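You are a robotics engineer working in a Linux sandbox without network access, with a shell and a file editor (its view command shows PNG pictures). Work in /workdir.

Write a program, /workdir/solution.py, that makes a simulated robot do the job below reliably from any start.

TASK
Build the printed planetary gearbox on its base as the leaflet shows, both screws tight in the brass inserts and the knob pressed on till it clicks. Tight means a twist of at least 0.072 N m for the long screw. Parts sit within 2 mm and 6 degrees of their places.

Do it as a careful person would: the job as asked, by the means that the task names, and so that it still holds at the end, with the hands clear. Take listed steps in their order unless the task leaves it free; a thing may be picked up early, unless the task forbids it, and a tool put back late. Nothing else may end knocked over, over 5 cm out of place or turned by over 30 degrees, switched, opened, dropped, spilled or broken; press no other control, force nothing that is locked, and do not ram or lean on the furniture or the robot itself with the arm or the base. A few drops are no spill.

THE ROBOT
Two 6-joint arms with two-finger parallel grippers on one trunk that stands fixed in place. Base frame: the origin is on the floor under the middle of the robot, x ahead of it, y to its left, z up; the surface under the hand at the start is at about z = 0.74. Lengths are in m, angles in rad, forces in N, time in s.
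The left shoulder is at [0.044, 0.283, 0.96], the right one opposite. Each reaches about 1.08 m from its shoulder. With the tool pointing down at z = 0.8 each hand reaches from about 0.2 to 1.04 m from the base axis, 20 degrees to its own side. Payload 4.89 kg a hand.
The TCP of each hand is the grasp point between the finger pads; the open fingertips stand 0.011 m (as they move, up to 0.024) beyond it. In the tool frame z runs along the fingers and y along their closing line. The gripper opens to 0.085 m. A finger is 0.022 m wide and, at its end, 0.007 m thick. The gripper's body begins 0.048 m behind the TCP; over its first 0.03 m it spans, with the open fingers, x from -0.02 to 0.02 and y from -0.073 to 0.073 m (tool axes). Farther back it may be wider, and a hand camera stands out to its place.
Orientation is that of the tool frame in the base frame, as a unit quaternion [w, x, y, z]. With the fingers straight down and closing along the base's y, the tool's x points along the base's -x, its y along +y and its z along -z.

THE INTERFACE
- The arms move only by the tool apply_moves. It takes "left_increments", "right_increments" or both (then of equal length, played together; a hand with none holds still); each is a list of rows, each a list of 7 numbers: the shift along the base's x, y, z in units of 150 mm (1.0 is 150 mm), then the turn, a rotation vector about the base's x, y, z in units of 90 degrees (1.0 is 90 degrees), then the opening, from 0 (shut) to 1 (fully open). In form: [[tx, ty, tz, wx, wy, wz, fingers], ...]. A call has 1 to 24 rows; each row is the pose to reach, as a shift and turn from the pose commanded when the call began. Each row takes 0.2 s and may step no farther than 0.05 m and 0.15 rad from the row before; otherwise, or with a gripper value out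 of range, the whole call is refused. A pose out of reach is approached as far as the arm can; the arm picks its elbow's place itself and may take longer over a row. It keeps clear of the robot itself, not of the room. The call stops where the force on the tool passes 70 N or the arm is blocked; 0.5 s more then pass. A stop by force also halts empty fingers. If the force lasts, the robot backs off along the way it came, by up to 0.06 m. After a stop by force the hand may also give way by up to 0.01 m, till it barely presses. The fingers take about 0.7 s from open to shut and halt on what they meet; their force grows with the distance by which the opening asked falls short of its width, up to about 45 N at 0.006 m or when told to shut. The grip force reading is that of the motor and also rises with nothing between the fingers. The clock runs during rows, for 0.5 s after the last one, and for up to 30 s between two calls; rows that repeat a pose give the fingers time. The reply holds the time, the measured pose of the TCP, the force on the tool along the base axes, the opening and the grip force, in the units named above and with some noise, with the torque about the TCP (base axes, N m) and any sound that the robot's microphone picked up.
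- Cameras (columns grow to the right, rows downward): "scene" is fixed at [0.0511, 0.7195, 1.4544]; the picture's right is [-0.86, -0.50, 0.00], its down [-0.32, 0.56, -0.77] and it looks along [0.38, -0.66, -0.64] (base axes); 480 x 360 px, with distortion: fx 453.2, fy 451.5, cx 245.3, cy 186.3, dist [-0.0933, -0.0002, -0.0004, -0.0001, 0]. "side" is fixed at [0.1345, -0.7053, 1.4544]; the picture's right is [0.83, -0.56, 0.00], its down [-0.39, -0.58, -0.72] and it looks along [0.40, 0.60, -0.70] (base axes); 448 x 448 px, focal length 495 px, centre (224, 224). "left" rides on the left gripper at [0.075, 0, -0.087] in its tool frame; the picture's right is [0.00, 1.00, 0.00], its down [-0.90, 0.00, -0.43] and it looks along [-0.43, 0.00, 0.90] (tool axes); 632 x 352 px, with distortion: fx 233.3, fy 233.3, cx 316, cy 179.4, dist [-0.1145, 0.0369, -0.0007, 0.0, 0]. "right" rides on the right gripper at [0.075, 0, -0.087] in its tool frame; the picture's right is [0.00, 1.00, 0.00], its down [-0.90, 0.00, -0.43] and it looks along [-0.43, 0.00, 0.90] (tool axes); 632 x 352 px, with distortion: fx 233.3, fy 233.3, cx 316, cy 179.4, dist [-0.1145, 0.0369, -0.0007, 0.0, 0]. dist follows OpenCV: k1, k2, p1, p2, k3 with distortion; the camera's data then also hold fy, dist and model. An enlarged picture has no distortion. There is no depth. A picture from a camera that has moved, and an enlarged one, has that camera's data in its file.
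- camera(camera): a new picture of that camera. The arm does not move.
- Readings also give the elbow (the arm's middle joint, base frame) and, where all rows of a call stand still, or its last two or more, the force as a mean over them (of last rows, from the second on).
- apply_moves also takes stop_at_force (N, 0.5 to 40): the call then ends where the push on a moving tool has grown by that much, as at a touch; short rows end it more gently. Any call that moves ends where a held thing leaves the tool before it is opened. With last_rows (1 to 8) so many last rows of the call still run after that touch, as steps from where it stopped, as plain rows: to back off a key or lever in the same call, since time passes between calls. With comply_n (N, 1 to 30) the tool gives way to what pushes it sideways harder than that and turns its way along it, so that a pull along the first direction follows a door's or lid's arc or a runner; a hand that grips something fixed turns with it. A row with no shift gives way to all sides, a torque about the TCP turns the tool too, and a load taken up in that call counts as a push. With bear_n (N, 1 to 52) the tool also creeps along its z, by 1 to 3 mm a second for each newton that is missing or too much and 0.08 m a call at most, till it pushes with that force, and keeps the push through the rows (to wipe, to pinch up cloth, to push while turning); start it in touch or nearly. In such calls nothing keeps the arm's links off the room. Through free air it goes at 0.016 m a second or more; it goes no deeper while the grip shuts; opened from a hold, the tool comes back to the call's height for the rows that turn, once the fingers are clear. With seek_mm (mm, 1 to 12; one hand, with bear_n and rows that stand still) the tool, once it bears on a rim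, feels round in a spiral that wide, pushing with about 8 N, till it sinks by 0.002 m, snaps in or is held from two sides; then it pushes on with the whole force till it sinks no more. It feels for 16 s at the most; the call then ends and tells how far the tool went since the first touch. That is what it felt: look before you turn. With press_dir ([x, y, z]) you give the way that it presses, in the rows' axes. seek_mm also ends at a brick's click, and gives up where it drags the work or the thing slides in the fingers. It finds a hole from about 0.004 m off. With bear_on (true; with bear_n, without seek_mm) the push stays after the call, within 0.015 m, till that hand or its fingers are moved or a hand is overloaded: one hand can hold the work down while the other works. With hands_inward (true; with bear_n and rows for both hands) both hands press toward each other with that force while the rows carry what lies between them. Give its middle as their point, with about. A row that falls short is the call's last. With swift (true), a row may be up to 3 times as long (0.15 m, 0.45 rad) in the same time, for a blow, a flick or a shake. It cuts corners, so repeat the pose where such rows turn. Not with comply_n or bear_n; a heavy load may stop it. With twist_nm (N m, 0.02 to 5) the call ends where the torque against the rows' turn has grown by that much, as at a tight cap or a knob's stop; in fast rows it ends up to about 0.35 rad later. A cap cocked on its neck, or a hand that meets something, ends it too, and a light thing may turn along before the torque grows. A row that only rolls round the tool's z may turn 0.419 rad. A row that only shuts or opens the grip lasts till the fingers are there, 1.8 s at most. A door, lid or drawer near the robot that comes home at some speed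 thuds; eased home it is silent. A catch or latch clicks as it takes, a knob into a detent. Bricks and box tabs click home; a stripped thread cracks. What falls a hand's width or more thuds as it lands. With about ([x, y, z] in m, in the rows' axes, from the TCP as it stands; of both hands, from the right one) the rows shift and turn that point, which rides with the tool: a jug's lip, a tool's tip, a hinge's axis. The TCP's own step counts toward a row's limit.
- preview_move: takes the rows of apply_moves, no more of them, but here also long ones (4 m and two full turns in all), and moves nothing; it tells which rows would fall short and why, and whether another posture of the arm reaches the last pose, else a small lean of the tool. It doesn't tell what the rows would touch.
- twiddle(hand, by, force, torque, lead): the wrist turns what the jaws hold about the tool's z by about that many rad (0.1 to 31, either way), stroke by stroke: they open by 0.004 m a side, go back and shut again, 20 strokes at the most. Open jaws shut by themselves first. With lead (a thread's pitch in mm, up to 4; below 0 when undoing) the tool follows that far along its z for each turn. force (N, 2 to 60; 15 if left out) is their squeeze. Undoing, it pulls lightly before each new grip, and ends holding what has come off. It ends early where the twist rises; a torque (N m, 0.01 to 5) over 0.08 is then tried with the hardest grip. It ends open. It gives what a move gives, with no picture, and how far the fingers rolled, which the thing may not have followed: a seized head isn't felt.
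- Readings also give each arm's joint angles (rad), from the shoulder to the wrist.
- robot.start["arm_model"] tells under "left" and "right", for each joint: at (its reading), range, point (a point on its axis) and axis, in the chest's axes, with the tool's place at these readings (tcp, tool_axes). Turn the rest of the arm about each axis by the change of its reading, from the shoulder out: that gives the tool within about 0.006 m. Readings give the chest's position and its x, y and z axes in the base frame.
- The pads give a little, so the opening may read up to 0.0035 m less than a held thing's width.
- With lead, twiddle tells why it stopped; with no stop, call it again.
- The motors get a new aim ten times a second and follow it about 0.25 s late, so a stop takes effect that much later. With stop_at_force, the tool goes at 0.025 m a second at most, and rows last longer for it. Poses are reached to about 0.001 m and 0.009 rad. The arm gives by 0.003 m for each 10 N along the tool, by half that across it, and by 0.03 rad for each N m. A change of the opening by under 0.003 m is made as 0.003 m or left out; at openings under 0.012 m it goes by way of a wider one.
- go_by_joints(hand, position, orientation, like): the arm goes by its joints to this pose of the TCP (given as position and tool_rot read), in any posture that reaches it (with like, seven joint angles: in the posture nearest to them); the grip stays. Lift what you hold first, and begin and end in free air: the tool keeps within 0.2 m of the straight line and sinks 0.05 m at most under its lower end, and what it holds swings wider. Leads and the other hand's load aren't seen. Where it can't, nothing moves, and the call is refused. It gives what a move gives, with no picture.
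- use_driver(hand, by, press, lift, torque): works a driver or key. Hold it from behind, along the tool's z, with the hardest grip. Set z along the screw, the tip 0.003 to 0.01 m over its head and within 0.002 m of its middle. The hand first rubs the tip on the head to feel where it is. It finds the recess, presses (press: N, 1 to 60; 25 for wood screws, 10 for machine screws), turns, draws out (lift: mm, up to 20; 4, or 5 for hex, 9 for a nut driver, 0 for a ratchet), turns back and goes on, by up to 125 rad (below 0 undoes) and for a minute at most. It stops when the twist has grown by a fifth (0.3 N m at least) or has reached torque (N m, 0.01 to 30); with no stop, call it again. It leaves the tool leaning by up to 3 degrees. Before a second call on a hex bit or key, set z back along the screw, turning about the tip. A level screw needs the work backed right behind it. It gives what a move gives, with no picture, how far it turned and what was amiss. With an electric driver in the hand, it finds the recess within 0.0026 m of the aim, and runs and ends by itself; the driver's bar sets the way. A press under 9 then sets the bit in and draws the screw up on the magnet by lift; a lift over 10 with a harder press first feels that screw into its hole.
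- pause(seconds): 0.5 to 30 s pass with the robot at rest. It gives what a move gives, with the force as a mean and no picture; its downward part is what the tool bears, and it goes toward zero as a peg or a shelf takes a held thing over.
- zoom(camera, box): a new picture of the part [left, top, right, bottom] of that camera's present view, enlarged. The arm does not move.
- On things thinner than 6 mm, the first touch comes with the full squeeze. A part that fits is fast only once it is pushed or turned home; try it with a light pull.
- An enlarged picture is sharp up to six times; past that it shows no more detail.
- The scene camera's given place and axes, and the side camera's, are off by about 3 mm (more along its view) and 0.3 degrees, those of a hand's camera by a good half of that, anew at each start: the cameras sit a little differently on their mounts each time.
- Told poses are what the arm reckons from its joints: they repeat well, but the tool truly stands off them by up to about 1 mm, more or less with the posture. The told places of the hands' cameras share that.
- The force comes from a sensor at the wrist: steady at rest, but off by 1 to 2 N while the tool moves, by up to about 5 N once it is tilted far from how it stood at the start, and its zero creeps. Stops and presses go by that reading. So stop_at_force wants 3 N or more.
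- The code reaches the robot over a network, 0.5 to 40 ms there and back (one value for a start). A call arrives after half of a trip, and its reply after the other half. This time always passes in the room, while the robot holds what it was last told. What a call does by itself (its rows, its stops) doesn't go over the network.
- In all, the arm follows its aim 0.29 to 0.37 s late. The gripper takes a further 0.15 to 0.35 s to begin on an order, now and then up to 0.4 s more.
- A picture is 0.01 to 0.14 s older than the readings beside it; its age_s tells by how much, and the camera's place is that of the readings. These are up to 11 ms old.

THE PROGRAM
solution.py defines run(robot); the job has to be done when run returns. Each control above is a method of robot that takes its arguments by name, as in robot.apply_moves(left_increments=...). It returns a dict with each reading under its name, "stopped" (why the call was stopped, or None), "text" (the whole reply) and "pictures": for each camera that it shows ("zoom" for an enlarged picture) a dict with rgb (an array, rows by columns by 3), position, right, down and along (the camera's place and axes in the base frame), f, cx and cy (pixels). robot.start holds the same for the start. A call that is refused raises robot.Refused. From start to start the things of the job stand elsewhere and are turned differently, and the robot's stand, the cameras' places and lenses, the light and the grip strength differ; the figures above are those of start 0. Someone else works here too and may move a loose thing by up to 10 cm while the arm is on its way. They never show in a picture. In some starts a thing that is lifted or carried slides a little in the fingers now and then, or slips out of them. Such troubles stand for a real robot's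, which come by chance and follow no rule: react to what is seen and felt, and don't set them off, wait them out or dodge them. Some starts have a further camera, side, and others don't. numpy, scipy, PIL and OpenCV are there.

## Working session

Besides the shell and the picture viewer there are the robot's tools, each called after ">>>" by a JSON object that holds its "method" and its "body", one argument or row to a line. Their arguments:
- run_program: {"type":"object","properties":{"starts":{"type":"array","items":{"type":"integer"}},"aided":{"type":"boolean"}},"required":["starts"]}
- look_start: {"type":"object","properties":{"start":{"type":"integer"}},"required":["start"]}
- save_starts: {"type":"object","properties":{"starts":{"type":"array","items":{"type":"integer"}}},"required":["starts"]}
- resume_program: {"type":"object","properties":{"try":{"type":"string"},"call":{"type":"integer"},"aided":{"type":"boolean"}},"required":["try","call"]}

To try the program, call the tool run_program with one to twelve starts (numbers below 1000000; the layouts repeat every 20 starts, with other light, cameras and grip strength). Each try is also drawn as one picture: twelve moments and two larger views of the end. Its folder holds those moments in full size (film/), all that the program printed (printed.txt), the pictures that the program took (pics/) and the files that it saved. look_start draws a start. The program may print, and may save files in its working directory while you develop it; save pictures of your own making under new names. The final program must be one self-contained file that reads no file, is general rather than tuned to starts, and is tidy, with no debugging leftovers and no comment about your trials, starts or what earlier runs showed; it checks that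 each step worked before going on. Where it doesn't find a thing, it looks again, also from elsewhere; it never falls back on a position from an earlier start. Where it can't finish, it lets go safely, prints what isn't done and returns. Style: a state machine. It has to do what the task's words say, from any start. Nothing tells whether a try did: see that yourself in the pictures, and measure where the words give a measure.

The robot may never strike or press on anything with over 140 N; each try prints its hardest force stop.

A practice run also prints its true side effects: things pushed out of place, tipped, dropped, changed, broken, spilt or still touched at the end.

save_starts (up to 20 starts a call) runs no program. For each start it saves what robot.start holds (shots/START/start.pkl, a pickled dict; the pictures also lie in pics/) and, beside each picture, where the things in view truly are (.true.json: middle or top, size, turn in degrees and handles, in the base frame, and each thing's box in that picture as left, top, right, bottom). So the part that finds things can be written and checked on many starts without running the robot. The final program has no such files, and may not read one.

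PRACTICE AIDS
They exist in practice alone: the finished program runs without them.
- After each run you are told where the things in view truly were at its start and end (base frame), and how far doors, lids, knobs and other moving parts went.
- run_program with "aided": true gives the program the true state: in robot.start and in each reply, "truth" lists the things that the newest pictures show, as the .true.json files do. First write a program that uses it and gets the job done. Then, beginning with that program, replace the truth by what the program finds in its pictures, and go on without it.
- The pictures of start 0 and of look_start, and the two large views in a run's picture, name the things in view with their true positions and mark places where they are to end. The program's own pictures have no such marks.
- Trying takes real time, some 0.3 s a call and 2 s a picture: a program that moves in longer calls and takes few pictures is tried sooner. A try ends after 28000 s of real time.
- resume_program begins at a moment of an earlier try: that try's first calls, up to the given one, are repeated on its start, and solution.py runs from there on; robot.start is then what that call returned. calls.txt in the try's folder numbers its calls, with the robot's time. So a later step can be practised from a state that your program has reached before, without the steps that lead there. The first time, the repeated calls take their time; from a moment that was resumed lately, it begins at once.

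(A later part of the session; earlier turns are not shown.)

```bash
cd /workdir; cat src/d_view.py src/e_survey.py
```

```text
# ---------------------------------------------------------------- measuring in pictures

WOBBLE = 0.15 * MM


def sample(image, pixels):
    """The image at these places, NaN outside it."""
    flat = pixels.reshape(-1, 2).astype(np.float32)
    padded = np.vstack([flat, np.zeros((-len(flat) % 512, 2), np.float32)]).reshape(-1, 512, 2)
    values = cv2.remap(image, padded, None, cv2.INTER_LINEAR, borderValue=(np.nan,) * 4)
    return values.reshape(-1, *image.shape[2:])[:len(flat)].reshape(pixels.shape[:-1] + image.shape[2:])


def contrast(inside, outside, look, level):
    difference = (inside - outside) / (level[..., None] + 15)
    plain = np.sqrt((difference ** 2).mean(-1))
    return np.nan_to_num(np.where(look.any(-1), (difference * look).sum(-1), plain))


def camera_pose(picture):
    axes = np.column_stack([picture["right"], picture["down"], picture["along"]])
    return pose(picture["position"], Rotation.from_matrix(axes).as_matrix())


class View:
    """An enlarged picture with the place of its camera and the blinds: shapes that block the sight."""

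    def __init__(self, picture, mount, blinds=()):
        self.told = camera_pose(picture)
        self.told_focal = picture["f"]
        self.centre = np.array([picture["cx"], picture["cy"]]) - 0.5
        self.rgb = np.asarray(picture["rgb"])
        self.blinds = list(blinds)
        self.softened = {}
        self.correct(mount)

    def correct(self, mount):
        """Applies the camera's true seat on the hand: shift, turn and change of focal length."""
        self.camera = self.told @ pose(mount[:3], turn(mount[3:6]))
        self.eye = self.camera[:3, 3]
        self.focal = self.told_focal * (1 + mount[6])

    def image(self, blur=0.8):
        blur = max(round(blur * 2) / 2, 0.8)
        if blur not in self.softened:
            self.softened = {blur: cv2.GaussianBlur(self.rgb.astype(np.float32), (0, 0), blur)}
        return self.softened[blur]

    def project(self, points):
        local = (points - self.eye) @ self.camera[:3, :3]
        return local[..., :2] / np.maximum(local[..., 2:], 0.01) * self.focal + self.centre

    def scale(self, point):
        """Pixels to the metre at a point."""
        return self.focal / max((point - self.eye) @ self.camera[:3, 2], 0.01)

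    def shows(self, points, margin=3):
        pixels = self.project(points)
        inside = ((pixels > margin) & (pixels < np.array(self.rgb.shape[1::-1]) - margin)).all(-1)
        for shape, place in self.blinds:
            back = inverse(place)
            inside &= ~shape.hides(carry(back, points), carry(back, self.eye))
        return inside

    def edges(self, shape, place):
        """The shape's edges in sight: own points, outward directions in the picture, looks."""
        rows = shape.edges(carry(inverse(place), self.eye))
        rows = rows[self.shows(carry(place, rows[:, :3]))]
        pixels, along, out = (self.project(carry(place, rows[:, :3] + 1e-4 * step))
                              for step in (0, rows[:, 3:6], rows[:, 6:9]))
        normals = unit(along - pixels)[:, ::-1] * (1, -1)
        normals *= np.sign(((out - pixels) * normals).sum(1) + 1e-12)[:, None]
        return rows[:, :3], normals, rows[:, 9:]

    def match(self, shape, place, reach, wobble=0):
        """Looks for each edge within reach (pixels): own points, normals, pixels, weights."""
        points, normals, looks = self.edges(shape, place)
        if len(points) == 0:
            return points, normals, normals, np.zeros(0)
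        pixels = self.project(carry(place, points)) + wobble
        steps = np.arange(-np.ceil(reach) - 1.5, np.ceil(reach) + 1.6, 0.5)
        profile = sample(self.image(), pixels[:, None] + normals[:, None] * steps[:, None])
        level = np.nan_to_num(profile).mean((1, 2))[:, None]
        strength = contrast(profile[:, :-4], profile[:, 4:], looks[:, None], level)
        before, peak, after, steps = strength[:, :-2], strength[:, 1:-1], strength[:, 2:], steps[3:-3]
        merit = np.sqrt(np.maximum(peak, 0)) * ((peak >= before) & (peak > after))
        merit *= np.exp(-(steps / reach) ** 2 / 2)
        best = np.arange(len(points)), merit.argmax(1)
        before, peak, after = before[best], peak[best], after[best]
        offset = steps[best[1]] + (before - after) / np.minimum(4 * (before - 2 * peak + after), -1e-6)
        weights = np.clip((peak - 0.025) / 0.05, 0, 1) * (merit[best] > 0)
        return points, normals, pixels + normals * np.clip(offset, -reach, reach)[:, None], weights


def scan(shape, views, places, offsets, step):
    """How well the edges show for each of the places, shifted by each of the offsets."""
    scores = np.full((len(views), len(places), len(offsets)), np.nan)
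    for i, view in enumerate(views):
        gap = max(0.7 * step * view.scale(places[0][:3, 3]), 1.0)
        image = view.image(0.6 * gap)
        for j, place in enumerate(places):
            points, normals, looks = view.edges(shape, place)
            if len(points) < 12:
                continue
            pixels = view.project(carry(place, points) + offsets[:, None])
            inside, outside = sample(image, pixels - gap * normals), sample(image, pixels + gap * normals)
            strength = contrast(inside, outside, looks, (inside + outside).mean(-1) / 2)
            scores[i, j] = np.tanh(strength / 0.2).mean(1)
    return np.nansum(scores, 0) / np.maximum(np.isfinite(scores).sum(0), 1)


def grid(reach, step):
    line = np.arange(-round(reach / step), round(reach / step) + 1) * step
    return np.array([(x, y, 0) for x in line for y in line if np.hypot(x, y) <= reach + step / 2])


def best_of(shape, views, places, offsets, step, count=1):
    """The best shift for each of the best places."""
    scores = scan(shape, views, places, offsets, step)
    return [pose(offsets[scores[j].argmax()]) @ places[j] for j in np.argsort(-scores.max(1))[:count]]


def fit(shape, views, place, doubt, reach=1.5 * MM, pivot=(0, 0, 0)):
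    """Moves the shape onto its edges. Returns its pose and the share of edges that agree.

    doubt says how far (three shifts of the pivot, three turns) it may lie from the given pose.
    Each picture may be shifted a little too, as the camera's place is not told exactly.
    """
    prior, scales = place, np.array([view.scale(place[:3, 3]) for view in views])
    stiffness = 1 / np.r_[np.maximum(doubt, 1e-7), np.repeat(WOBBLE * scales, 2)] ** 2
    wobbles = np.zeros((len(views), 2))
    for fraction in (1, 0.6, 0.35, 0.2, 0.1, 0):
        reaches = np.maximum(fraction * reach * scales, 1.8)
        matches = [view.match(shape, place, r, wobble) for view, r, wobble in zip(views, reaches, wobbles)]
        for _ in range(4):
            centre, agree = carry(place, pivot), []
            away = np.r_[centre - carry(prior, pivot), turn_vector(place @ inverse(prior)), wobbles.ravel()]
            normal, pull = np.diag(stiffness), stiffness * away
            for i, (view, (points, normals, pixels, weights)) in enumerate(zip(views, matches)):
                world = carry(place, points)
                seen = view.project(world)
                errors = ((seen + wobbles[i] - pixels) * normals).sum(1)
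                slopes = np.column_stack([((view.project(world + axis) - seen) * normals).sum(1) / 1e-5
                                          for axis in np.eye(3) * 1e-5])
                slopes = np.hstack([slopes, np.cross(world - centre, slopes), np.kron(np.eye(len(views))[i], normals)])
                agree.append(weights * (np.abs(errors) < np.clip(0.15 * MM * scales[i], 0.6, 1.5)))
                weights = weights / (1 + (errors / (0.3 * reaches[i])) ** 2) ** 2
                normal += slopes.T @ (slopes * weights[:, None])
                pull = pull + slopes.T @ (errors * weights)
            change = -np.linalg.solve(normal, pull)
            place = pose(centre + change[:3], turn(change[3:6])) @ pose(-centre) @ place
            wobbles += change[6:].reshape(-1, 2)
    agree = np.concatenate(agree)
    return place, agree.sum() / max(len(agree), 20)


def doubts(level=0.0, height=0.0, tilt=0.0, yaw=0.0):
    return np.array([level * MM, level * MM, height * MM, tilt, tilt, yaw])


def locate(kind, views, place, doubt, reach=6 * MM, shape=None):
    """Searches around a pose, then fits. Returns the pose and the share of edges that agree."""
    shape = shape or kind.shape
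    span = min(kind.period / 2, 2 * doubt[5])
    places = [place @ spin(angle) for angle in np.linspace(-span, span, 1 + 2 * int(span / 0.07))]
    step = max(reach / 8, 0.6 * MM)
    starts = [place] + best_of(shape, views, places, grid(reach, step), step, 2)
    return max((fit(shape, views, start, doubt, 1.5 * step, pivot=kind.middle) for start in starts),
               key=lambda result: result[1])


def to_tooth(kind, views, place):
    """A gear's pose, turned so that its x axis runs through a tooth, and how plainly the teeth show."""
    angle = np.radians(np.arange(0, 360, 0.5))
    ridges = []
    for view, (radius, drop) in itertools.product(views, ((6.5, 0), (7, 0.05), (7.5, 0.2), (8, 0.5))):
        circle = np.column_stack([radius * np.cos(angle), radius * np.sin(angle), 0 * angle + kind.teeth - drop])
        points = carry(place, circle * MM)
        light = np.log(sample(view.image(), view.project(points))[:, :2].mean(1) + 8)
        light[~view.shows(points)] = np.nan
        ridge = np.tanh((light - np.maximum(np.roll(light, 9), np.roll(light, -9))) / 0.2)
        ridges.append(np.maximum(np.nan_to_num(ridge), 0).reshape(12, 60))
    ridge = np.vstack(ridges).mean(0)
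    phase = np.angle((np.maximum(ridge - ridge.mean(), 0) * np.exp(12j * angle[:60])).sum()) / 12
    return place @ spin(phase), ridge.max() - np.median(ridge)


def calibrate(views, shape, place):
    """Finds the camera's true seat on the hand from views of the gearbox. Returns it with the gearbox's pose."""
    spread = np.r_[np.repeat([1.5, 2, 3, 10, 50], [3, 3, 1, 2, 1]) * MM, np.full(3 * len(views), WOBBLE)]

    def unpack(values):
        for view in views:
            view.correct(values[:7])
        return shift(*values[7:9]) @ place @ spin(values[9])

    def errors(values):
        base, rows = unpack(values), [0.5 * values / spread]
        for view, wobble, (points, normals, pixels, weights) in zip(views, values[10:].reshape(-1, 3), matches):
            rows.append(((view.project(carry(base, points) + wobble) - pixels) * normals).sum(1) * weights)
        return np.concatenate(rows)

    values = np.zeros(len(spread))
    for _ in range(2):
        base = unpack(values)
        matches = [view.match(shape, locate(BASE, [view], base, doubts(5, 5, 0.01, 0.03), shape=shape)[0], 1.8)
                   for view in views]
        values = least_squares(errors, values, loss="soft_l1", f_scale=0.5, x_scale=1e-3).x
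    return values[:7], unpack(values)


# ---------------------------------------------------------------- finding things on the table

# Ranges of brightness, red against green and blue against green, as logarithms against the table's.
COLOURS = {
    "table": ((-1.2, 0.7), (-0.10, 0.09), (-0.12, 0.09)),
    "yellow": ((-0.8, 1), (0.1, 0.5), (-2, -0.42)),
    "wood": ((-0.3, 1.2), (0.15, 0.6), (-0.6, -0.05)),
    "orange": ((-1, 1), (0.5, 1.2), (-1.2, -0.2)),
    "red": ((-1.5, 1), (0.5, 2), (-0.18, 0.35)),
    "teal": ((-1.2, 1), (-1.2, -0.17), (0, 0.35)),
    "blue": ((-1.2, 1), (-1.2, -0.05), (0.45, 2)),
    "grey": ((-0.7, 0.6), (0.03, 0.33), (0.06, 0.35)),
    "pale": ((-0.4, 1.5), (0.06, 0.3), (0, 0.3)),
    "dim": ((-4, -0.15), (-0.1, 0.45), (-0.15, 0.5)),
    "black": ((-4, -0.6), (-0.15, 0.45), (-0.05, 0.5)),
}
AREA = np.array([[0.10, -0.70], [0.90, 0.65]])


def area_points(cell, height):
    x, y = np.meshgrid(*(np.arange(low, high, cell) for low, high in AREA.T), indexing="ij")
    return np.dstack([x, y, np.full_like(x, height)])


def ring_kernel(inner, outer, cell):
    line = np.arange(-int(outer / cell), int(outer / cell) + 1) * cell
    radius = np.hypot(*np.meshgrid(line, line))
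    kernel = ((radius >= inner) & (radius <= outer)).astype(np.float32)
    return kernel / kernel.sum()


def rest_poses(kind, rest, point):
    """The poses in which a thing may lie, in one of its ways, with its middle over a point."""
    tilt, height = rest
    step = np.radians(20 if tilt else 4 if kind.period > 3 else 9)
    headings = np.arange(0, 2 * np.pi, step) if tilt else [0]
    spins = np.arange(0, kind.period - 1e-6, step) if kind.period else [0]
    return [shift(point[0], point[1], TABLE + height * MM) @ spin(heading)
            @ pose(rotation=turn([0, np.radians(tilt), 0])) @ spin(angle) @ pose(-kind.middle)
            for heading in headings for angle in spins]


class Survey:
    """A set of pictures of the table from above."""

    CELL = 1.5 * MM

    def __init__(self, views):
        self.views = views
        bare = area_points(0.01, TABLE)[15:45, 40:100]
        pixels = np.vstack([sample(view.image(), view.project(bare)).reshape(-1, 3) for view in views])
        table = np.nanmedian(pixels, axis=0)
        self.colours = []
        for view in views:
            red, green, blue = np.log((view.image() + 4) / (table + 4)).transpose(2, 0, 1)
            tones = np.dstack([(red + green + blue) / 3, red - green, blue - green])
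            masks = {name: cv2.inRange(tones, *np.array(ranges, float).T) > 0
                     for name, ranges in COLOURS.items()}
            self.colours.append(dict(masks, light=tones[..., 0].copy(), all=np.ones(red.shape, bool)))

    def colour(self, index, name, pixels):
        return sample(self.colours[index][name].astype(np.float32), pixels)

    def nearest(self, point, count=3):
        views = [view for view in self.views if view.shows(point[None], 12)[0]]
        return sorted(views, key=lambda view: np.linalg.norm(view.eye - point))[:count]

    def spots(self, kind, count):
        """The places that look most like the kind's mark."""
        height, rings = kind.mark[:2]
        points = area_points(self.CELL, TABLE + height * MM)
        marks = []
        for index, view in enumerate(self.views):
            pixels, mark = view.project(points), 0
            for name, inner, outer, weight in rings:
                seen = self.colour(index, name, pixels)
                kernel = ring_kernel(inner * MM, outer * MM, self.CELL)
                mark = mark + weight * cv2.filter2D(np.nan_to_num(seen), -1, kernel)
            marks.append(np.where(np.isnan(seen), 0, mark))
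        mark = np.sort(marks, axis=0)[-2:].mean(0)
        spots, least = [], max(0.12, 0.4 * mark.max())
        while len(spots) < count and mark.max() > least:
            row, column = np.unravel_index(mark.argmax(), mark.shape)
            spots.append((points[row, column], mark.max()))
            cv2.circle(mark, (int(column), int(row)), int(max(12 * MM, kind.width / 2) / self.CELL), 0, -1)
        return spots

    def measure(self, kind, poses, reach=4.5 * MM):
        """The pose near one of these that suits the pictures best, and the share of edges that agree."""
        views = self.nearest(carry(poses[0], UP * kind.height))
        if not views:
            return poses[0], 0.0
        doubt = doubts(5, 2, 0.2 if tilt_of(poses[0]) > 0.1 else 0, 0.2 if kind.period else 0)
        starts = best_of(kind.shape, views, poses, grid(reach, 1.5 * MM), 1.5 * MM, 2)
        return max((fit(kind.shape, views, start, doubt, 2.5 * MM, pivot=kind.middle) for start in starts),
                   key=lambda result: result[1])

    def find(self, kind, count):
        """The likeliest poses of things of a kind, the best first, each with its merit."""
        offset = shift(*(-MM * np.array(kind.mark[2]))) if len(kind.mark) > 2 else np.eye(4)
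        found = []
        for spot, mark in self.spots(kind, count + 3):
            best, merit = None, -1.0
            for rest in kind.rests:
                if rest[0] and (merit > 0.45 or not kind.period):
                    continue
                place, share = self.measure(kind, [p @ offset for p in rest_poses(kind, rest, spot)])
                if share > merit:
                    best, merit = place, share
            found.append((best, merit + 0.4 * min(mark, 1)))
        kept = []
        for place, merit in sorted(found, key=lambda result: -result[1]):
            if all(apart(place, other) > 12 * MM for other, _ in kept):
                kept.append((place, merit))
        return kept
```

```bash
cd /workdir; cat src/f_hand.py src/g_room.py
```

```text
# ---------------------------------------------------------------- the hands

DOWN = pose(rotation=np.diag([-1.0, 1.0, -1.0]))
FULL_WIDTH = 0.085


class Trouble(Exception):
    """Something did not go as planned."""


class Slipped(Trouble):
    """The held thing has left the fingers."""


def tip_length(width):
    """How far the fingertips stand beyond the TCP at this opening."""
    return np.sqrt(0.0575 ** 2 - (width / 2 - 0.0055) ** 2) - 0.033


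def pointing_down(position, yaw=0.0):
    return pose(position) @ spin(yaw) @ DOWN


def finger_shape(width):
    """The fingers as they block the camera's sight, in the tool's frame."""
    half, tip = width / 2 / MM, tip_length(width) / MM
    shape = Shape()
    for side in (-1, 1):
        shape.box(11.5, 4.2, tip - 38, tip + 0.5, (0, side * (half + 3.5)))
        shape.box(9, 4, tip - 38, tip - 5, (0, side * (half + 10)))
        shape.box(18, 16, tip - 70, tip - 37, (0, side * (half + 14)))
    return shape


def hand_points(width):
    """Points on the hand's surface in the tool's frame, each with the relative margin it needs."""
    half, tip = width / 2, tip_length(width)
    rows = [(x, half + y, tip, 1) for x in np.linspace(-0.011, 0.011, 6) for y in (0, 0.0035, 0.007)]
    rows += [(x, half + 0.013, tip - 0.006, 1) for x in np.linspace(-0.008, 0.008, 5)]
    rows += [(x, half + y, tip - 0.02, 1) for x in (-0.011, 0, 0.011) for y in (0, 0.007, 0.014)]
    rows += [(x, half + y, tip - 0.04, 1.5) for x in (-0.016, 0, 0.016) for y in (0, 0.012, 0.025)]
    rows += [(x, y, -0.048, 2) for x in (-0.02, 0, 0.02) for y in (0.01, 0.035)]
    rows += [(x, 0.07, -0.07 + 0.45 * width, 2) for x in (-0.013, 0.013)]
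    rows += [(x, y, -0.074, 2) for x in (-0.062, -0.04, 0.065, 0.085) for y in (0.005, 0.023)]
    rows += [(0.102, y, -0.088, 2) for y in (0.005, 0.023)]
    rows += [(0.04 * np.cos(a), 0.04 * np.sin(a), z, 2) for a in (0.3, 1.1, 2.0, 2.8) for z in (-0.095, -0.19)]
    rows = np.array(rows)
    return np.vstack([rows, rows * (1, -1, 1, 1)])


class Hand:
    """One arm with its gripper and its camera."""

    def __init__(self, robot, name):
        self.robot, self.name = robot, name
        self.side = 1 if name == "left" else -1
        self.read(robot.start)
        self.aim, self.opening = self.tool, FULL_WIDTH
        self.shoulder = np.add(robot.start["chest position"], robot.start["arm_model"][name]["point"][0])
        self.lens = robot.start["pictures"][name]
        self.seat = inverse(self.tool) @ camera_pose(self.lens)
        self.mount = np.zeros(7)

    def read(self, reply):
        w, x, y, z = reply[self.name + "_tool_rot"]
        self.tool = pose(reply[self.name + "_position"], Rotation.from_quat([x, y, z, w]).as_matrix())
        self.width = reply[self.name + "_width"]
        self.force = np.array(reply.get(self.name + "_mean force", reply[self.name + "_force"]))
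        self.text = reply["text"]

    def heading(self, tool):
        """The tool's yaw, counted so that it runs through the wrist's range without a jump."""
        middle = -0.5 * self.side
        return middle + wrap(yaw_of(tool @ DOWN) - middle)

    def wrist(self, tool):
        """For a tool pose: the arm's pan, the direction across its plane and its first wrist joint."""
        centre = carry(tool, -0.242 * UP)
        x, y, _ = centre - self.shoulder
        pan = np.arctan2(y, x) + self.side * np.arcsin(min(0.134 / np.hypot(x, y), 1))
        across = np.array([-np.sin(pan), np.cos(pan), 0])
        return pan, across, centre - 0.1 * unit(np.cross(tool[:3, 2], across))

    def reaches(self, tool):
        pan, across, joint = self.wrist(tool)
        out, up = (joint - self.shoulder) @ np.cross(across, UP), joint[2] - self.shoulder[2]
        return (0.135 < np.hypot(out, up) < 0.805 and out > 0.03 and abs(tool[:3, 2] @ across) < 0.85
                and abs(self.heading(tool) - pan) < 2.7)

    def body(self, tool, width):
        """Points on the hand and the wrist's housings for a tool pose, with their relative margins."""
        rows = hand_points(width)
        _, across, joint = self.wrist(tool)
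        housing = [(*(joint + self.side * s * across + r * np.cross(across, UP) - 0.043 * UP), 2)
                   for s in np.linspace(-0.03, 0.17, 7) for r in (-0.025, 0.025)]
        return np.vstack([np.column_stack([carry(tool, rows[:, :3]), rows[:, 3]]), housing])

    def line(self, start, goal, step=0.04):
        """Poses from one tool pose to another, at most a step apart."""
        yaws = np.array([self.heading(start), self.heading(goal)])
        leans = np.array([swing(-start[:3, 2]), swing(-goal[:3, 2])])
        places = np.array([start[:3, 3], goal[:3, 3]])
        angle = abs(yaws[1] - yaws[0]) + np.linalg.norm(leans[1] - leans[0])
        count = max(1, int(np.ceil(max(np.linalg.norm(places[1] - places[0]) / step, angle / 0.135))))
        return [pose(mix @ places, turn(mix @ leans)) @ spin(mix @ yaws) @ DOWN
                for mix in np.linspace((1, 0), (0, 1), count + 1)[1:]]

    def play(self, poses, **options):
        """Moves the tool through the poses. Returns whether it got through without a stop."""
        for first in range(0, len(poses), 24):
            batch = poses[first:first + 24]
            rows = [[*((p[:3, 3] - self.aim[:3, 3]) / 0.15), *(turn_vector(p @ inverse(self.aim)) / (np.pi / 2)),
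                     self.opening / FULL_WIDTH] for p in batch]
            reply = self.robot.apply_moves(**{self.name + "_increments": np.array(rows).tolist()}, **options)
            self.read(reply)
            self.aim = batch[-1]
            if reply["stopped"]:
                self.aim = min(batch, key=lambda p: np.linalg.norm(p - self.tool))
                self.aim = shift(z=(self.tool - self.aim)[2, 3]) @ self.aim
                if "held thing" in reply["stopped"]:
                    raise Slipped("it left the fingers")
                return False
        return True

    def go(self, *goals, step=0.04, **options):
        """Moves along straight lines through the goals and comes to rest. Returns whether it got there."""
        poses = [self.aim]
        for goal in goals:
            poses += self.line(poses[-1], goal, step)
        arrived = self.play(poses[1:] + poses[-1:] * 2, **options)
        error = self.tool - self.aim
        if np.linalg.norm(self.force) < 2.5 and (np.linalg.norm(error[:3, 3]) > 1.5 * MM
                                                 or np.linalg.norm(error[:3, :3]) > 0.025):
            self.aim = self.tool
        return arrived and np.linalg.norm(error[:3, 3]) < 12 * MM

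    def set_fingers(self, width):
        self.opening = min(width, FULL_WIDTH)
        self.play([self.aim] * 3)

    def settle(self, goal, point, tolerance, tries=6):
        """Nudges the tool until a point of its frame stands, seen from above, where the goal has it."""
        wanted = carry(goal, point)
        for attempt in range(tries):
            error = wanted - carry(self.tool, point)
            if np.hypot(*error[:2]) < tolerance * (1 + attempt / 6):
                return
            aim = pose(0.7 * error) @ self.aim
            self.play([shift(z=2 * MM) @ aim, aim, aim, aim])

    def look(self, point, span, blinds=()):
        """An enlarged picture around a point that is about the span high there."""
        lens, (rows, columns) = self.lens, self.lens["rgb"].shape[:2]
        x, y, depth = carry(inverse(self.tool @ self.seat), point)
        square = (x * x + y * y) / depth ** 2
        focal = lens["f"] * (1 + np.dot(lens.get("dist", (0, 0))[:2], (square, square ** 2)))
        zoom = np.clip(rows * depth / (span * lens["f"]), 1.3, 6)
        half = np.array([columns, rows]) / zoom / 2
        middle = np.clip(np.array([x, y]) / depth * focal + (lens["cx"], lens["cy"]), half, (columns, rows) - half)
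        picture = self.robot.zoom(camera=self.name, box=[*(middle - half).tolist(), *(middle + half).tolist()])
        return View(picture["pictures"]["zoom"], self.mount, [(finger_shape(self.width), self.tool), *blinds])


# ---------------------------------------------------------------- keeping clear

class Thing:
    def __init__(self, kind, place):
        self.kind, self.place = kind, place

    @property
    def middle(self):
        return carry(self.place, self.kind.middle)

    @property
    def top(self):
        return carry(self.place, UP * self.kind.height)

    @property
    def blind(self):
        return self.kind.shape, self.place


class Room:
    """Heights over the table: of the known things, and a cautious guess for whatever else is seen."""

    CELL = 1 * MM
    RADII = np.repeat([0, 1, 2, 3, 4.5, 6, 8, 10], 10) * MM
    STENCIL = RADII[:, None] * np.array([(np.cos(a), np.sin(a)) for a in np.arange(80) * 0.64])

    def __init__(self, survey, things):
        points = area_points(self.CELL, TABLE)
        bare = np.zeros(points.shape[:2], np.uint8)
        for index, view in enumerate(survey.views):
            bare |= np.nan_to_num(survey.colour(index, "table", view.project(points))) > 0.5
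        bare = cv2.morphologyEx(bare, cv2.MORPH_OPEN, np.ones((5, 5)))
        _, labels, stats, _ = cv2.connectedComponentsWithStats(bare)
        top = np.argwhere(labels == 1 + stats[1:, cv2.CC_STAT_AREA].argmax())[:, ::-1]
        table = np.zeros_like(bare)
        cv2.fillConvexPoly(table, cv2.convexHull(np.vstack([top, top + (0, len(bare))]).astype(np.int32)), 1)
        self.other = np.zeros(bare.shape, np.float32)
        known = cv2.dilate(self.heights(things), np.ones((13, 13))) > 0
        inside = cv2.distanceTransform(table & (1 - bare) & ~known, cv2.DIST_L2, 3) * self.CELL
        self.other = np.where(inside > 2 * MM, TABLE + np.minimum(3 * inside, 0.26), 0).astype(np.float32)

    def heights(self, things):
        heights = self.other.copy()
        for thing in things:
            for hull in thing.kind.shape.hulls():
                points = carry(thing.place, hull)
                cells = np.round((points[:, :2] - AREA[0]) / self.CELL).astype(np.int32)
                low = np.maximum(cells.min(0), 0)
                patch = heights[low[0]:max(cells[:, 0].max() + 1, 0), low[1]:max(cells[:, 1].max() + 1, 0)]
                if patch.size:
                    solid = np.zeros(patch.shape, np.float32)
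                    cv2.fillConvexPoly(solid, cv2.convexHull((cells - low)[:, ::-1].copy()), points[:, 2].max())
                    np.maximum(patch, solid, out=patch)
        return heights

    def clearance(self, heights, rows):
        """How far (to 12 mm) the points could shift sideways without touching; below 0 if they touch."""
        margin = rows[:, 3:]
        spots = rows[:, None, :2] + self.STENCIL * margin[..., None]
        cells = np.clip(np.round((spots - AREA[0]) / self.CELL).astype(int), 0, np.array(heights.shape) - 1)
        ground = np.maximum(heights[cells[..., 0], cells[..., 1]], TABLE)
        hits = ground > rows[:, 2:3] - (margin - 1) * 6 * MM
        if hits[:, 0].any():
            return -hits[:, 0].sum() * MM
        return self.RADII[hits.any(0)].min() if hits.any() else 12 * MM
```

```bash
cd /workdir; cat src/h_build.py
```

```text
# ---------------------------------------------------------------- the job

class Step:
    """One part to build in.

    seat: height (mm) of its lower end over the table when it is home
    entry: how far (mm) above its seat it may first touch
    spot: where (mm) it stands on the base, or the number of a carrier's pin
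    twist: how far (rad) it may be turned to and fro to make it go in
    """

    def __init__(self, name, kind, seat, entry, spot=(0, 0), twist=0.0):
        self.name, self.kind, self.spot, self.twist = name, kind, spot, twist
        self.seat, self.entry = seat * MM, entry * MM


def planets(stage, seat):
    return [Step(f"planet {pin + 1} of stage {stage}", PLANET, seat, 11, pin) for pin in range(3)]


STEPS = [
    Step("the bearing in the base", BEARING, 26, 4),
    Step("the output carrier", OUTPUT_CARRIER, 17, 16),
    *planets(1, 41),
    *(Step(f"dowel {n + 1}", DOWEL, 10, 20, spot) for n, spot in enumerate(DOWEL_HOLES)),
    Step("the lower ring", RING, 30, 58, twist=0.02),
    Step("the middle carrier", MIDDLE_CARRIER, 41, 12, twist=0.25),
    *planets(2, 62),
    Step("the upper ring", RING, 54, 34, twist=0.02),
    Step("the sun gear", SUN, 62, 12, twist=0.25),
    Step("the cover", COVER, 78, 26, twist=0.02),
    Step("the bearing in the cover", BEARING, 82, 22),
    *(Step(f"screw {n + 1}", SCREW, 29, 57, spot) for n, spot in enumerate(INSERTS)),
    *(Step(f"tightening screw {n + 1}", DRIVER, 0, 0, spot) for n, spot in enumerate(INSERTS)),
    Step("the knob", KNOB, 92, 12),
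]
SURVEY_STATIONS = [(x, y) for x, way in ((0.575, 1), (0.335, -1)) for y in (-0.48, -0.25, 0.0, 0.2)[::way]]
HOVER = 0.075
TOOTH = np.pi / 6


class Builder:
    """The state machine. Each state is a method that returns the name of the next state."""

    def __init__(self, robot):
        self.robot = robot
        self.left, self.right = Hand(robot, "left"), Hand(robot, "right")
        self.hand = self.right
        self.base = None
        self.fixtures = {}   # the rack, the board, the driver and its block
        self.loose = []      # parts that wait to be built in
        self.built = []      # parts that are home
        self.room = None
        self.index = 0
        self.part = None     # the part being worked on
        self.grasp = None    # its pose in the tool's frame while it is held
        self.goal = None

    @property
    def step(self):
        return STEPS[self.index]

    # ------------------------------------------------------------ getting about

    def things(self):
        return [self.base, *self.fixtures.values(), *self.loose, *self.built]

    def heights(self, without=None):
        return self.room.heights([thing for thing in self.things() if thing is not without])

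    def clearance(self, heights, hand, tool, width):
        rows = hand.body(tool, width)
        if self.grasp is not None:
            held = carry(tool @ self.grasp, np.vstack(self.part.kind.shape.hulls()))
            rows = np.vstack([rows, np.column_stack([held, np.full(len(held), 2)])])
        return self.room.clearance(heights, rows)

    def travel(self, goal):
        """Takes the hand up, across and down to a pose, as low as is clear of everything."""
        hand, heights = self.hand, self.heights(self.part if self.grasp is not None else None)
        lowest = max(hand.aim[2, 3], goal[2, 3])
        for level in [lowest, *np.arange(lowest + 0.03, 1.15, 0.03)]:
            ends = [shift(z=level - end[2, 3]) @ end for end in (hand.aim, goal)]
            if all(self.clearance(heights, hand, tool, hand.width) >= 8 * MM for tool in hand.line(*ends, 0.02)):
                break
        if not hand.go(*ends, goal, step=0.04 if self.grasp is None else 0.025):
            raise Trouble("the hand did not get to its place")

    def clear_above(self, tool):
        """The pose, raised until the hand is well clear there."""
        heights = self.heights(self.part if self.grasp is not None else None)
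        while tool[2, 3] < 1.1 and self.clearance(heights, self.hand, tool, self.hand.width) < 8 * MM:
            tool = shift(z=0.015) @ tool
        return tool

    def look_down(self, point, yaw, span, blinds=()):
        """A picture from straight above a point, or as nearly so as the arm reaches."""
        hand = self.hand
        height = max(point[2] + 0.085, 0.86)
        tools = [self.clear_above(pointing_down((*point[:2], height), yaw) @ shift(x, y))
                 for x, y in ((-0.075, 0), (-0.04, 0.05), (-0.04, -0.05), (0, 0.06), (0, -0.06), (0.04, 0))]
        self.travel(min(tools, key=lambda tool: (not hand.reaches(tool), tool[2, 3] > tools[0][2, 3] - 0.04
                                                 and tool is not tools[0])))
        return hand.look(point, span, blinds)

    def park(self, hand):
        raised = shift(z=max(1.13 - hand.aim[2, 3], 0)) @ hand.aim
        hand.go(raised, pointing_down((0.35, 0.68 * hand.side, 1.15)))

    def use(self, hand):
        if hand is not self.hand:
            self.park(self.hand)
            self.hand = hand

    # ------------------------------------------------------------ learning the table

    def take_survey(self):
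        self.use(self.right)
        hand, views = self.hand, []
        hand.go(shift(z=1.12 - hand.aim[2, 3]) @ hand.aim)
        for x, y in SURVEY_STATIONS:
            hand.go(pointing_down((x, y, 1.12)))
            views.append(hand.look(np.array([x + 0.006, y, TABLE]), 0.43))
        return Survey(views)

    def take_stock(self, survey):
        """Notes where the fixtures and the parts still to be built in are."""
        for kind in (RACK, DRIVER):
            self.fixtures[kind] = Thing(kind, survey.find(kind, 1)[0][0])
        foot = shift(*self.fixtures[DRIVER].top[:2], TABLE)
        turns = [foot @ spin(angle) for angle in np.arange(0, np.pi, 0.06)]
        self.fixtures[BLOCK] = Thing(BLOCK, survey.measure(BLOCK, turns, 6 * MM)[0])
        self.loose = []
        for kind in (BEARING, OUTPUT_CARRIER, MIDDLE_CARRIER, PLANET, RING, SUN, COVER, KNOB):
            count = sum(step.kind is kind for step in STEPS[self.index:])
            if count:
                self.loose += [Thing(kind, place) for place, _ in survey.find(kind, count)[:count]]
        rack = self.fixtures[RACK].place
        self.loose += [Thing(kind, rack @ shift(x * MM, 0, 6 * MM))
                       for kind, x in zip((DOWEL, DOWEL, SCREW, SCREW), RACK_SLOTS)]
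        bearing = next(thing for thing in self.loose if thing.kind is BEARING)
        boards = [shift(*bearing.top[:2], TABLE) @ spin(angle) @ shift(62 * MM, side * 28 * MM)
                  for angle in np.arange(0, 2 * np.pi, 0.05) for side in (-1, 1)]
        self.fixtures[BOARD] = Thing(BOARD, survey.measure(BOARD, boards, 1.5 * MM)[0])
        self.room = Room(survey, self.things())

    def start(self):
        self.right.go(shift(z=1.12 - self.right.aim[2, 3]) @ self.right.aim)
        self.park(self.left)
        survey = self.take_survey()
        self.base = Thing(BASE, survey.find(BASE, 1)[0][0])
        self.take_stock(survey)
        return "calibrate"

    def calibrate(self):
        """Finds out how the hand's camera truly sits, from views of the gearbox."""
        hand, views = self.hand, []
        self.move_stack(shift(z=TABLE - self.base.place[2, 3]) @ self.base.place)
        top = max((thing.top for thing in (self.base, *self.built) if thing.kind in (BASE, RING, COVER)),
                  key=lambda point: point[2])
        for yaw, back, height in ((0, -0.075, 0.13), (0, 0.02, 0.09), (0.7, 0, 0.18), (1.4, -0.06, 0.1), (-1, 0, 0.1)):
            self.travel(self.clear_above(pointing_down(top + UP * height, -hand.side * yaw) @ shift(back)))
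            views.append(hand.look(top, 0.1))
        hand.mount, place = calibrate(views, self.stack_shape(), self.base.place)
        self.move_stack(place)
        return "choose"

    # ------------------------------------------------------------ taking a part

    def grip_width(self, kind):
        return max(kind.width + (12 if kind.period else 8) * MM, 14 * MM)

    def grasps(self, thing):
        """Tool poses that would grip the thing, each with how far (rad) it leans against its axis."""
        kind, place = thing.kind, thing.place
        if kind.period == np.pi / 2:
            frames = [place @ spin(k * np.pi / 2) for k in range(4)]
        elif tilt_of(place) > 0.12:
            level = pose(place[:3, 3], turn(swing(place[:3, 2])))
            frames = [level @ spin(np.arctan2(place[1, 2], place[0, 2]) + k * np.pi + extra)
                      for k in range(2) for extra in (0, -0.3, 0.3)]
        else:
            frames = [pose(place[:3, 3]) @ spin(angle) for angle in np.arange(24) * np.pi / 12]
        for frame, lean in itertools.product(frames, (0, -0.15, 0.15, -0.3, 0.3)):
            back = tip_length(kind.width) - (kind.middle[2] - kind.tips) + 6 * MM * abs(lean)
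            yield frame @ pose(kind.middle, turn([0, lean, 0])) @ DOWN @ shift(z=-back), abs(lean)

    def best_grasp(self, thing, hands):
        """The cost, hand and tool pose of the best way to grip a thing."""
        heights, width, options = self.heights(thing), self.grip_width(thing.kind), []
        for (tool, lean), hand in itertools.product(self.grasps(thing), hands):
            if hand.reaches(tool) and hand.reaches(tool @ shift(z=-HOVER)):
                room = min(self.clearance(heights, hand, tool @ shift(z=-back), width) for back in (0, 0.03))
                cost = (12 * lean + 0.5 * abs(hand.heading(tool) + 0.3 * hand.side) + (hand is not self.right)
                        + (20 - room / MM if room <= 0 else 12 * MM / room))
                options.append((cost, hand, tool))
        return min(options, key=lambda option: option[0], default=(np.inf, None, None))

    def choose(self):
        if self.index == len(STEPS):
            return "finish"
        if self.step.kind is DRIVER:
            return "tighten"
        parts = [thing for thing in self.loose if thing.kind is self.step.kind]
        plans = [(*self.best_grasp(thing, (self.left, self.right)), thing) for thing in parts]
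        _, hand, self.approach, self.part = min(plans, key=lambda plan: plan[0] + 3 * (plan[1] is not self.hand))
        self.use(hand)
        return "pick" if hand.mount.any() else "calibrate"

    def pick(self):
        hand, part, kind = self.hand, self.part, self.part.kind
        hand.opening = self.grip_width(kind)
        blinds = [self.fixtures[RACK].blind] if kind in (DOWEL, SCREW) else []
        span = kind.width * 1.4 + 0.03
        views = [self.look_down(part.top, hand.heading(self.approach), span, blinds)]
        self.travel(self.approach @ shift(z=-HOVER))
        views.append(hand.look(part.middle, span + kind.height / 3, blinds))
        doubt = doubts(5, 3, 0.01 if blinds else 0.3, 0.1 if kind.period else 0)
        place, share = locate(kind, views, part.place, doubt)
        if share < kind.sure:
            raise Trouble("the part is not where it was")
        part.place = upright(place @ pose(kind.middle)) @ pose(-kind.middle) if tilt_of(place) < 0.1 else place
        if kind.teeth:
            part.place, plain = to_tooth(kind, views, part.place)
            print('        teeth', [(round(np.degrees(yaw_of(to_tooth(kind,[v],part.place)[0])),1),round(to_tooth(kind,[v],part.place)[1],2)) for v in views])
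        tool = min((tool for tool, _ in self.grasps(part)),
                   key=lambda tool: np.linalg.norm(turn_vector(tool @ inverse(self.approach))))
        near = tool @ shift(z=-(kind.height - kind.tips + 4 * MM))
        hand.go(near)
        hand.settle(near, UP * tip_length(kind.width), 0.5 * MM)
        if not hand.go(shift(*(hand.aim - near)[:2, 3]) @ tool, step=3 * MM, stop_at_force=5):
            raise Trouble("the fingers met something")
        hand.set_fingers(kind.width - 3 * MM if kind is BEARING else 0)
        if not -4 * MM < hand.width - kind.width < 2 * MM:
            raise Trouble("the fingers did not close on the part")
        self.grasp = inverse(hand.tool) @ part.place
        self.grasp[1, 3] -= carry(self.grasp, kind.middle)[1]
        hand.go(shift(z=0.04) @ hand.aim, step=8 * MM)
        hand.go(shift(z=0.035) @ hand.aim, step=0.02)
        self.measure_grasp()
        return "carry"

    def measure_grasp(self):
        """Measures how the part sits in the fingers."""
        hand, kind = self.hand, self.part.kind
        held = hand.tool @ self.grasp
        view = hand.look(carry(held, UP * kind.height / 2), kind.width * 1.1 + kind.height * 0.7 + 0.015)
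        place, share = fit(kind.shape, [view], held, doubts(1, 0.3, 0.03, 0.1 if kind.period else 0),
                           pivot=kind.middle)
        self.grasp = inverse(hand.tool) @ place

    # ------------------------------------------------------------ building it in

    def last(self, *kinds):
        return next((thing for thing in reversed(self.built) if thing.kind in kinds), None)

    def stack_shape(self):
        """The base with those of its parts that cannot turn or shift on it."""
        shape, back = BASE.shape, inverse(self.base.place)
        for thing in self.built:
            offset = carry(back, thing.place[:3, 3])
            if thing.kind in (BEARING, RING, COVER):
                shape = shape.plus(thing.kind.shape, offset * UP)
            elif thing.kind in (OUTPUT_CARRIER, MIDDLE_CARRIER):
                shape = shape.plus(Shape().cylinder(23, 16, 35), offset * UP)
        return shape

    def move_stack(self, place):
        change = place @ inverse(self.base.place)
        for thing in (self.base, *self.built):
            thing.place = change @ thing.place

    def seat_of(self, step):
        if step.kind is PLANET:
            carrier_place = self.last(OUTPUT_CARRIER, MIDDLE_CARRIER).place
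            x, y, _ = carry(inverse(self.base.place) @ carrier_place, np.r_[PINS[step.spot], 0] * MM)
            return self.base.place @ shift(x, y, step.seat)
        return self.base.place @ shift(step.spot[0] * MM, step.spot[1] * MM, step.seat)

    def measure_stack(self):
        """Looks at the gearbox and brings its pose and that of its top carrier up to date."""
        centre = carry(self.base.place, UP * max(0.03, self.step.seat))
        view = self.hand.look(centre, 0.1, [(self.part.kind.shape, self.hand.tool @ self.grasp)])
        place, share = locate(BASE, [view], self.base.place, doubts(3, 0.1, 0, 0.02), shape=self.stack_shape())
        if share < 0.3:
            raise Trouble("the gearbox is not where it was")
        self.move_stack(place)
        if self.step.kind is PLANET:
            top = self.last(OUTPUT_CARRIER, MIDDLE_CARRIER)
            shape = top.kind.shape
            for pin in range(self.step.spot):
                shape = shape.plus(PLANET.shape, np.r_[PINS[pin], 0] * MM + UP * (top.kind.height - 11 * MM))
            top.place, share = locate(top.kind, [view], top.place, doubts(2, 0.1, 0.002, 0.5), 2 * MM, shape)
            for pin in range(self.step.spot):
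                self.built[pin - self.step.spot].place = self.seat_of(STEPS[self.index - self.step.spot + pin])

    def turns_at(self, step):
        """The poses at its seat that the step's part may take. Gears are turned so that their teeth mesh."""
        seat, kind = self.seat_of(step), step.kind
        first, pitch = 0, np.pi / 2 if kind.period == np.pi / 2 else np.pi / 24
        if kind in (PLANET, MIDDLE_CARRIER, SUN):
            driven = yaw_of(inverse(self.base.place) @ self.last(OUTPUT_CARRIER, MIDDLE_CARRIER).place)
            first, pitch = (TOOTH / 2 - 2 * driven if kind is PLANET else 4 * driven), TOOTH
        return [seat @ spin(first + angle) for angle in np.arange(0, 2 * np.pi - 1e-6, pitch)]

    def best_goal(self):
        """The part's pose at its seat, turned the way that leaves the hand the most room."""
        hand, kind = self.hand, self.part.kind
        heights, options = self.heights(self.part), []
        for goal in self.turns_at(self.step):
            tool = goal @ inverse(self.grasp)
            if hand.reaches(tool) and hand.reaches(shift(z=0.1) @ tool):
                room = self.room.clearance(heights, hand.body(shift(z=0.5 * MM) @ tool, self.free_width()))
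                cost = 0.5 * abs(hand.heading(tool) + 0.3 * hand.side) + (20 - room / MM if room <= 0 else 12 * MM / room)
                if kind is MIDDLE_CARRIER:
                    cost += 8 * abs(wrap(yaw_of(inverse(self.base.place) @ goal) - np.pi / 4 - np.pi / 6, np.pi / 3))
                options.append((cost, goal))
        return min(options, key=lambda option: option[0])[1]

    def free_width(self):
        return max(self.part.kind.width + 5 * MM, 12.5 * MM)

    def carry(self):
        hand, step = self.hand, self.step
        self.goal = self.best_goal()
        back = max(self.part.kind.width / 2 - 8 * MM, 0)
        self.travel(self.clear_above(shift(z=step.entry + 0.045) @ self.goal @ inverse(self.grasp) @ shift(-back)))
        self.measure_grasp()
        self.measure_stack()
        self.goal = min(self.turns_at(step), key=lambda goal: np.linalg.norm(goal - self.goal))
        return "insert"

    def height_left(self):
        return (self.hand.tool @ self.grasp - self.goal)[2, 3]

    def insert(self):
        hand, step, kind = self.hand, self.step, self.part.kind
        above = shift(z=step.entry + 3 * MM) @ self.goal @ inverse(self.grasp)
        hand.go(above, step=0.02)
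        hand.settle(above, self.grasp[:3, 3], 0.3 * MM)
        home = shift(z=-step.entry - 8 * MM) @ hand.aim
        for attempt in range(6):
            hand.go(home, step=1.5 * MM, stop_at_force=5)
            left = self.height_left()
            print('        left %.2f'%(left*1e3))
            if left < (2.9 if kind is BEARING else 1.2) * MM:
                return "release"
            if kind is KNOB and left < 9 * MM:
                hand.play([hand.aim] * 12, bear_n=35)
                print('        left %.2f'%(self.height_left()*1e3))
                hand.aim = shift(z=-0.3 * MM * hand.force[2]) @ hand.tool
                hand.go(hand.tool, step=3 * MM)
                return "release"
            if kind is BEARING and attempt == 0:
                hand.play([hand.aim] * 4, bear_n=8, seek_mm=2)
                hand.aim = shift(z=-0.3 * MM * hand.force[2]) @ hand.tool
                hand.go(hand.tool)
                print('        left %.2f'%(self.height_left()*1e3))
                if self.height_left() < 2.9 * MM:
                    return "release"
                continue
            radius = (0.6 + 0.3 * attempt) * MM
            press = shift(z=hand.tool[2, 3] - 1.0 * MM - home[2, 3]) @ home
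            pivot = pose((press @ self.grasp)[:3, 3])
            hand.play([shift(*(radius * np.sin(t / 2) * np.array([np.cos(2 * t + attempt), np.sin(2 * t + attempt)])))
                       @ pivot @ spin(step.twist * np.sin(t)) @ inverse(pivot) @ press
                       for t in np.linspace(0, 2 * np.pi, 24)])
        hand.look(self.base.top + UP * 0.04, 0.12)
        raise Trouble("it did not go in")

    def release(self):
        hand = self.hand
        self.part.place, self.grasp = self.goal, None
        hand.set_fingers(self.free_width())
        if self.part.kind is BEARING:
            return "press"
        hand.go(shift(z=0.03) @ hand.aim, step=8 * MM)
        hand.go(shift(z=0.03) @ hand.aim)
        return "check"

    def press(self):
        hand, part = self.hand, self.part
        down = pointing_down(part.top + UP * tip_length(12.5 * MM), hand.heading(hand.aim))
        hand.go(shift(z=6 * MM) @ down, step=5 * MM)
        hand.set_fingers(12.5 * MM)
        hand.go(shift(z=-5 * MM) @ down, step=1.5 * MM, stop_at_force=5)
        print('        touch %.2f'%((hand.tool-down)[2,3]*1e3))
        hand.go(shift(z=-5 * MM) @ hand.aim, step=2 * MM)
        print('        pressed %.2f'%((hand.tool-down)[2,3]*1e3))
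        hand.go(shift(z=0.06) @ down, step=0.02)
        return "check"

    def check(self):
        hand, part, kind = self.hand, self.part, self.part.kind
        view = hand.look(part.top, kind.width * 1.3 + 0.03, [thing.blind for thing in (self.base, *self.built)])
        place, share = locate(kind, [view], part.place, doubts(0.3, 3, 0.02, 0.3 if kind.period else 0), 2 * MM)
        if kind.teeth:
            print('        teeth off', np.degrees(yaw_of(inverse(part.place)@to_tooth(kind,[view],place)[0])))
        if kind in (OUTPUT_CARRIER, MIDDLE_CARRIER):
            part.place = upright(place)
        self.loose.remove(part)
        self.built.append(part)
        self.index += 1
        return "choose"

    def tighten(self):
        hand = self.hand
        screw = [t for t in self.built if t.kind is SCREW][INSERTS.index(self.step.spot)]
        hand.opening = 0.017
        view = self.look_down(screw.top, 0, 0.06)
        hand.go(pointing_down(screw.top + UP * 0.07, 0))
        view2 = hand.look(screw.top, 0.06)
        place, share = locate(SCREW, [view, view2], screw.place, doubts(1, 5, 0.01, 0), 2 * MM, Shape().cylinder(4.5, 61, 64, ANY).rim(4.5, 64).rim(3.6, 65))
        tool = pointing_down(carry(place, UP * 0.0613) + UP * tip_length(0.009), 0)
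        hand.go(shift(z=0.008) @ tool)
        hand.settle(shift(z=0.008) @ tool, UP * 0.024, 0.3 * MM)
        hand.go(shift(z=-0.008) @ hand.aim, step=2 * MM, stop_at_force=5)
        for k in range(4):
            r = self.robot.twiddle(hand=hand.name, by=15, force=30, torque=0.2, lead=0.8)
            print(r['text']); hand.read(r)
            if 'twist' in r['text'] or 'tight' in r['text']:
                break
        hand.aim = hand.tool
        hand.opening = 0.02
        hand.go(shift(z=0.06) @ hand.aim, step=0.02)
        view2 = hand.look(screw.top, 0.06)
        place, share = locate(SCREW, [view2], screw.place, doubts(0.2, 5, 0.01, 0), 2 * MM, Shape().cylinder(4.5, 61, 64, ANY).rim(4.5, 64).rim(3.6, 65))
        self.index += 1
        return "choose"

    def finish(self):
        self.park(self.hand)
        return None

    def run(self, state="start"):
        troubles = 0
        while state:
            try:
                state = getattr(self, state)()
            except Trouble as trouble:
                print('!!! TROUBLE', state, self.step.name, trouble)
                troubles += 1
                if troubles > 4 or 'go in' in str(trouble):
                    raise
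                state = "recover"

    def recover(self):
        hand = self.hand
        self.grasp = None
        hand.set_fingers(self.grip_width(self.part.kind))
        hand.go(shift(z=0.08) @ hand.aim)
        hand.set_fingers(FULL_WIDTH)
        survey = self.take_survey()
        kind = self.part.kind
        if kind in (DOWEL, SCREW):
            return "choose"
        others = [t for t in self.loose if t.kind is kind]
        found = [(p, m) for p, m in survey.find(kind, len(others) + 3) if apart(p, self.base.place) > 0.035]
        print('   found', [(np.round(p[:3, 3] * 1e3), round(m, 2)) for p, m in found])
        self.loose = [t for t in self.loose if t.kind is not kind] + [Thing(kind, p) for p, _ in found[:len(others)]]
        self.room = Room(survey, self.things())
        return "choose"


def run(robot):
    Builder(robot).run()
```

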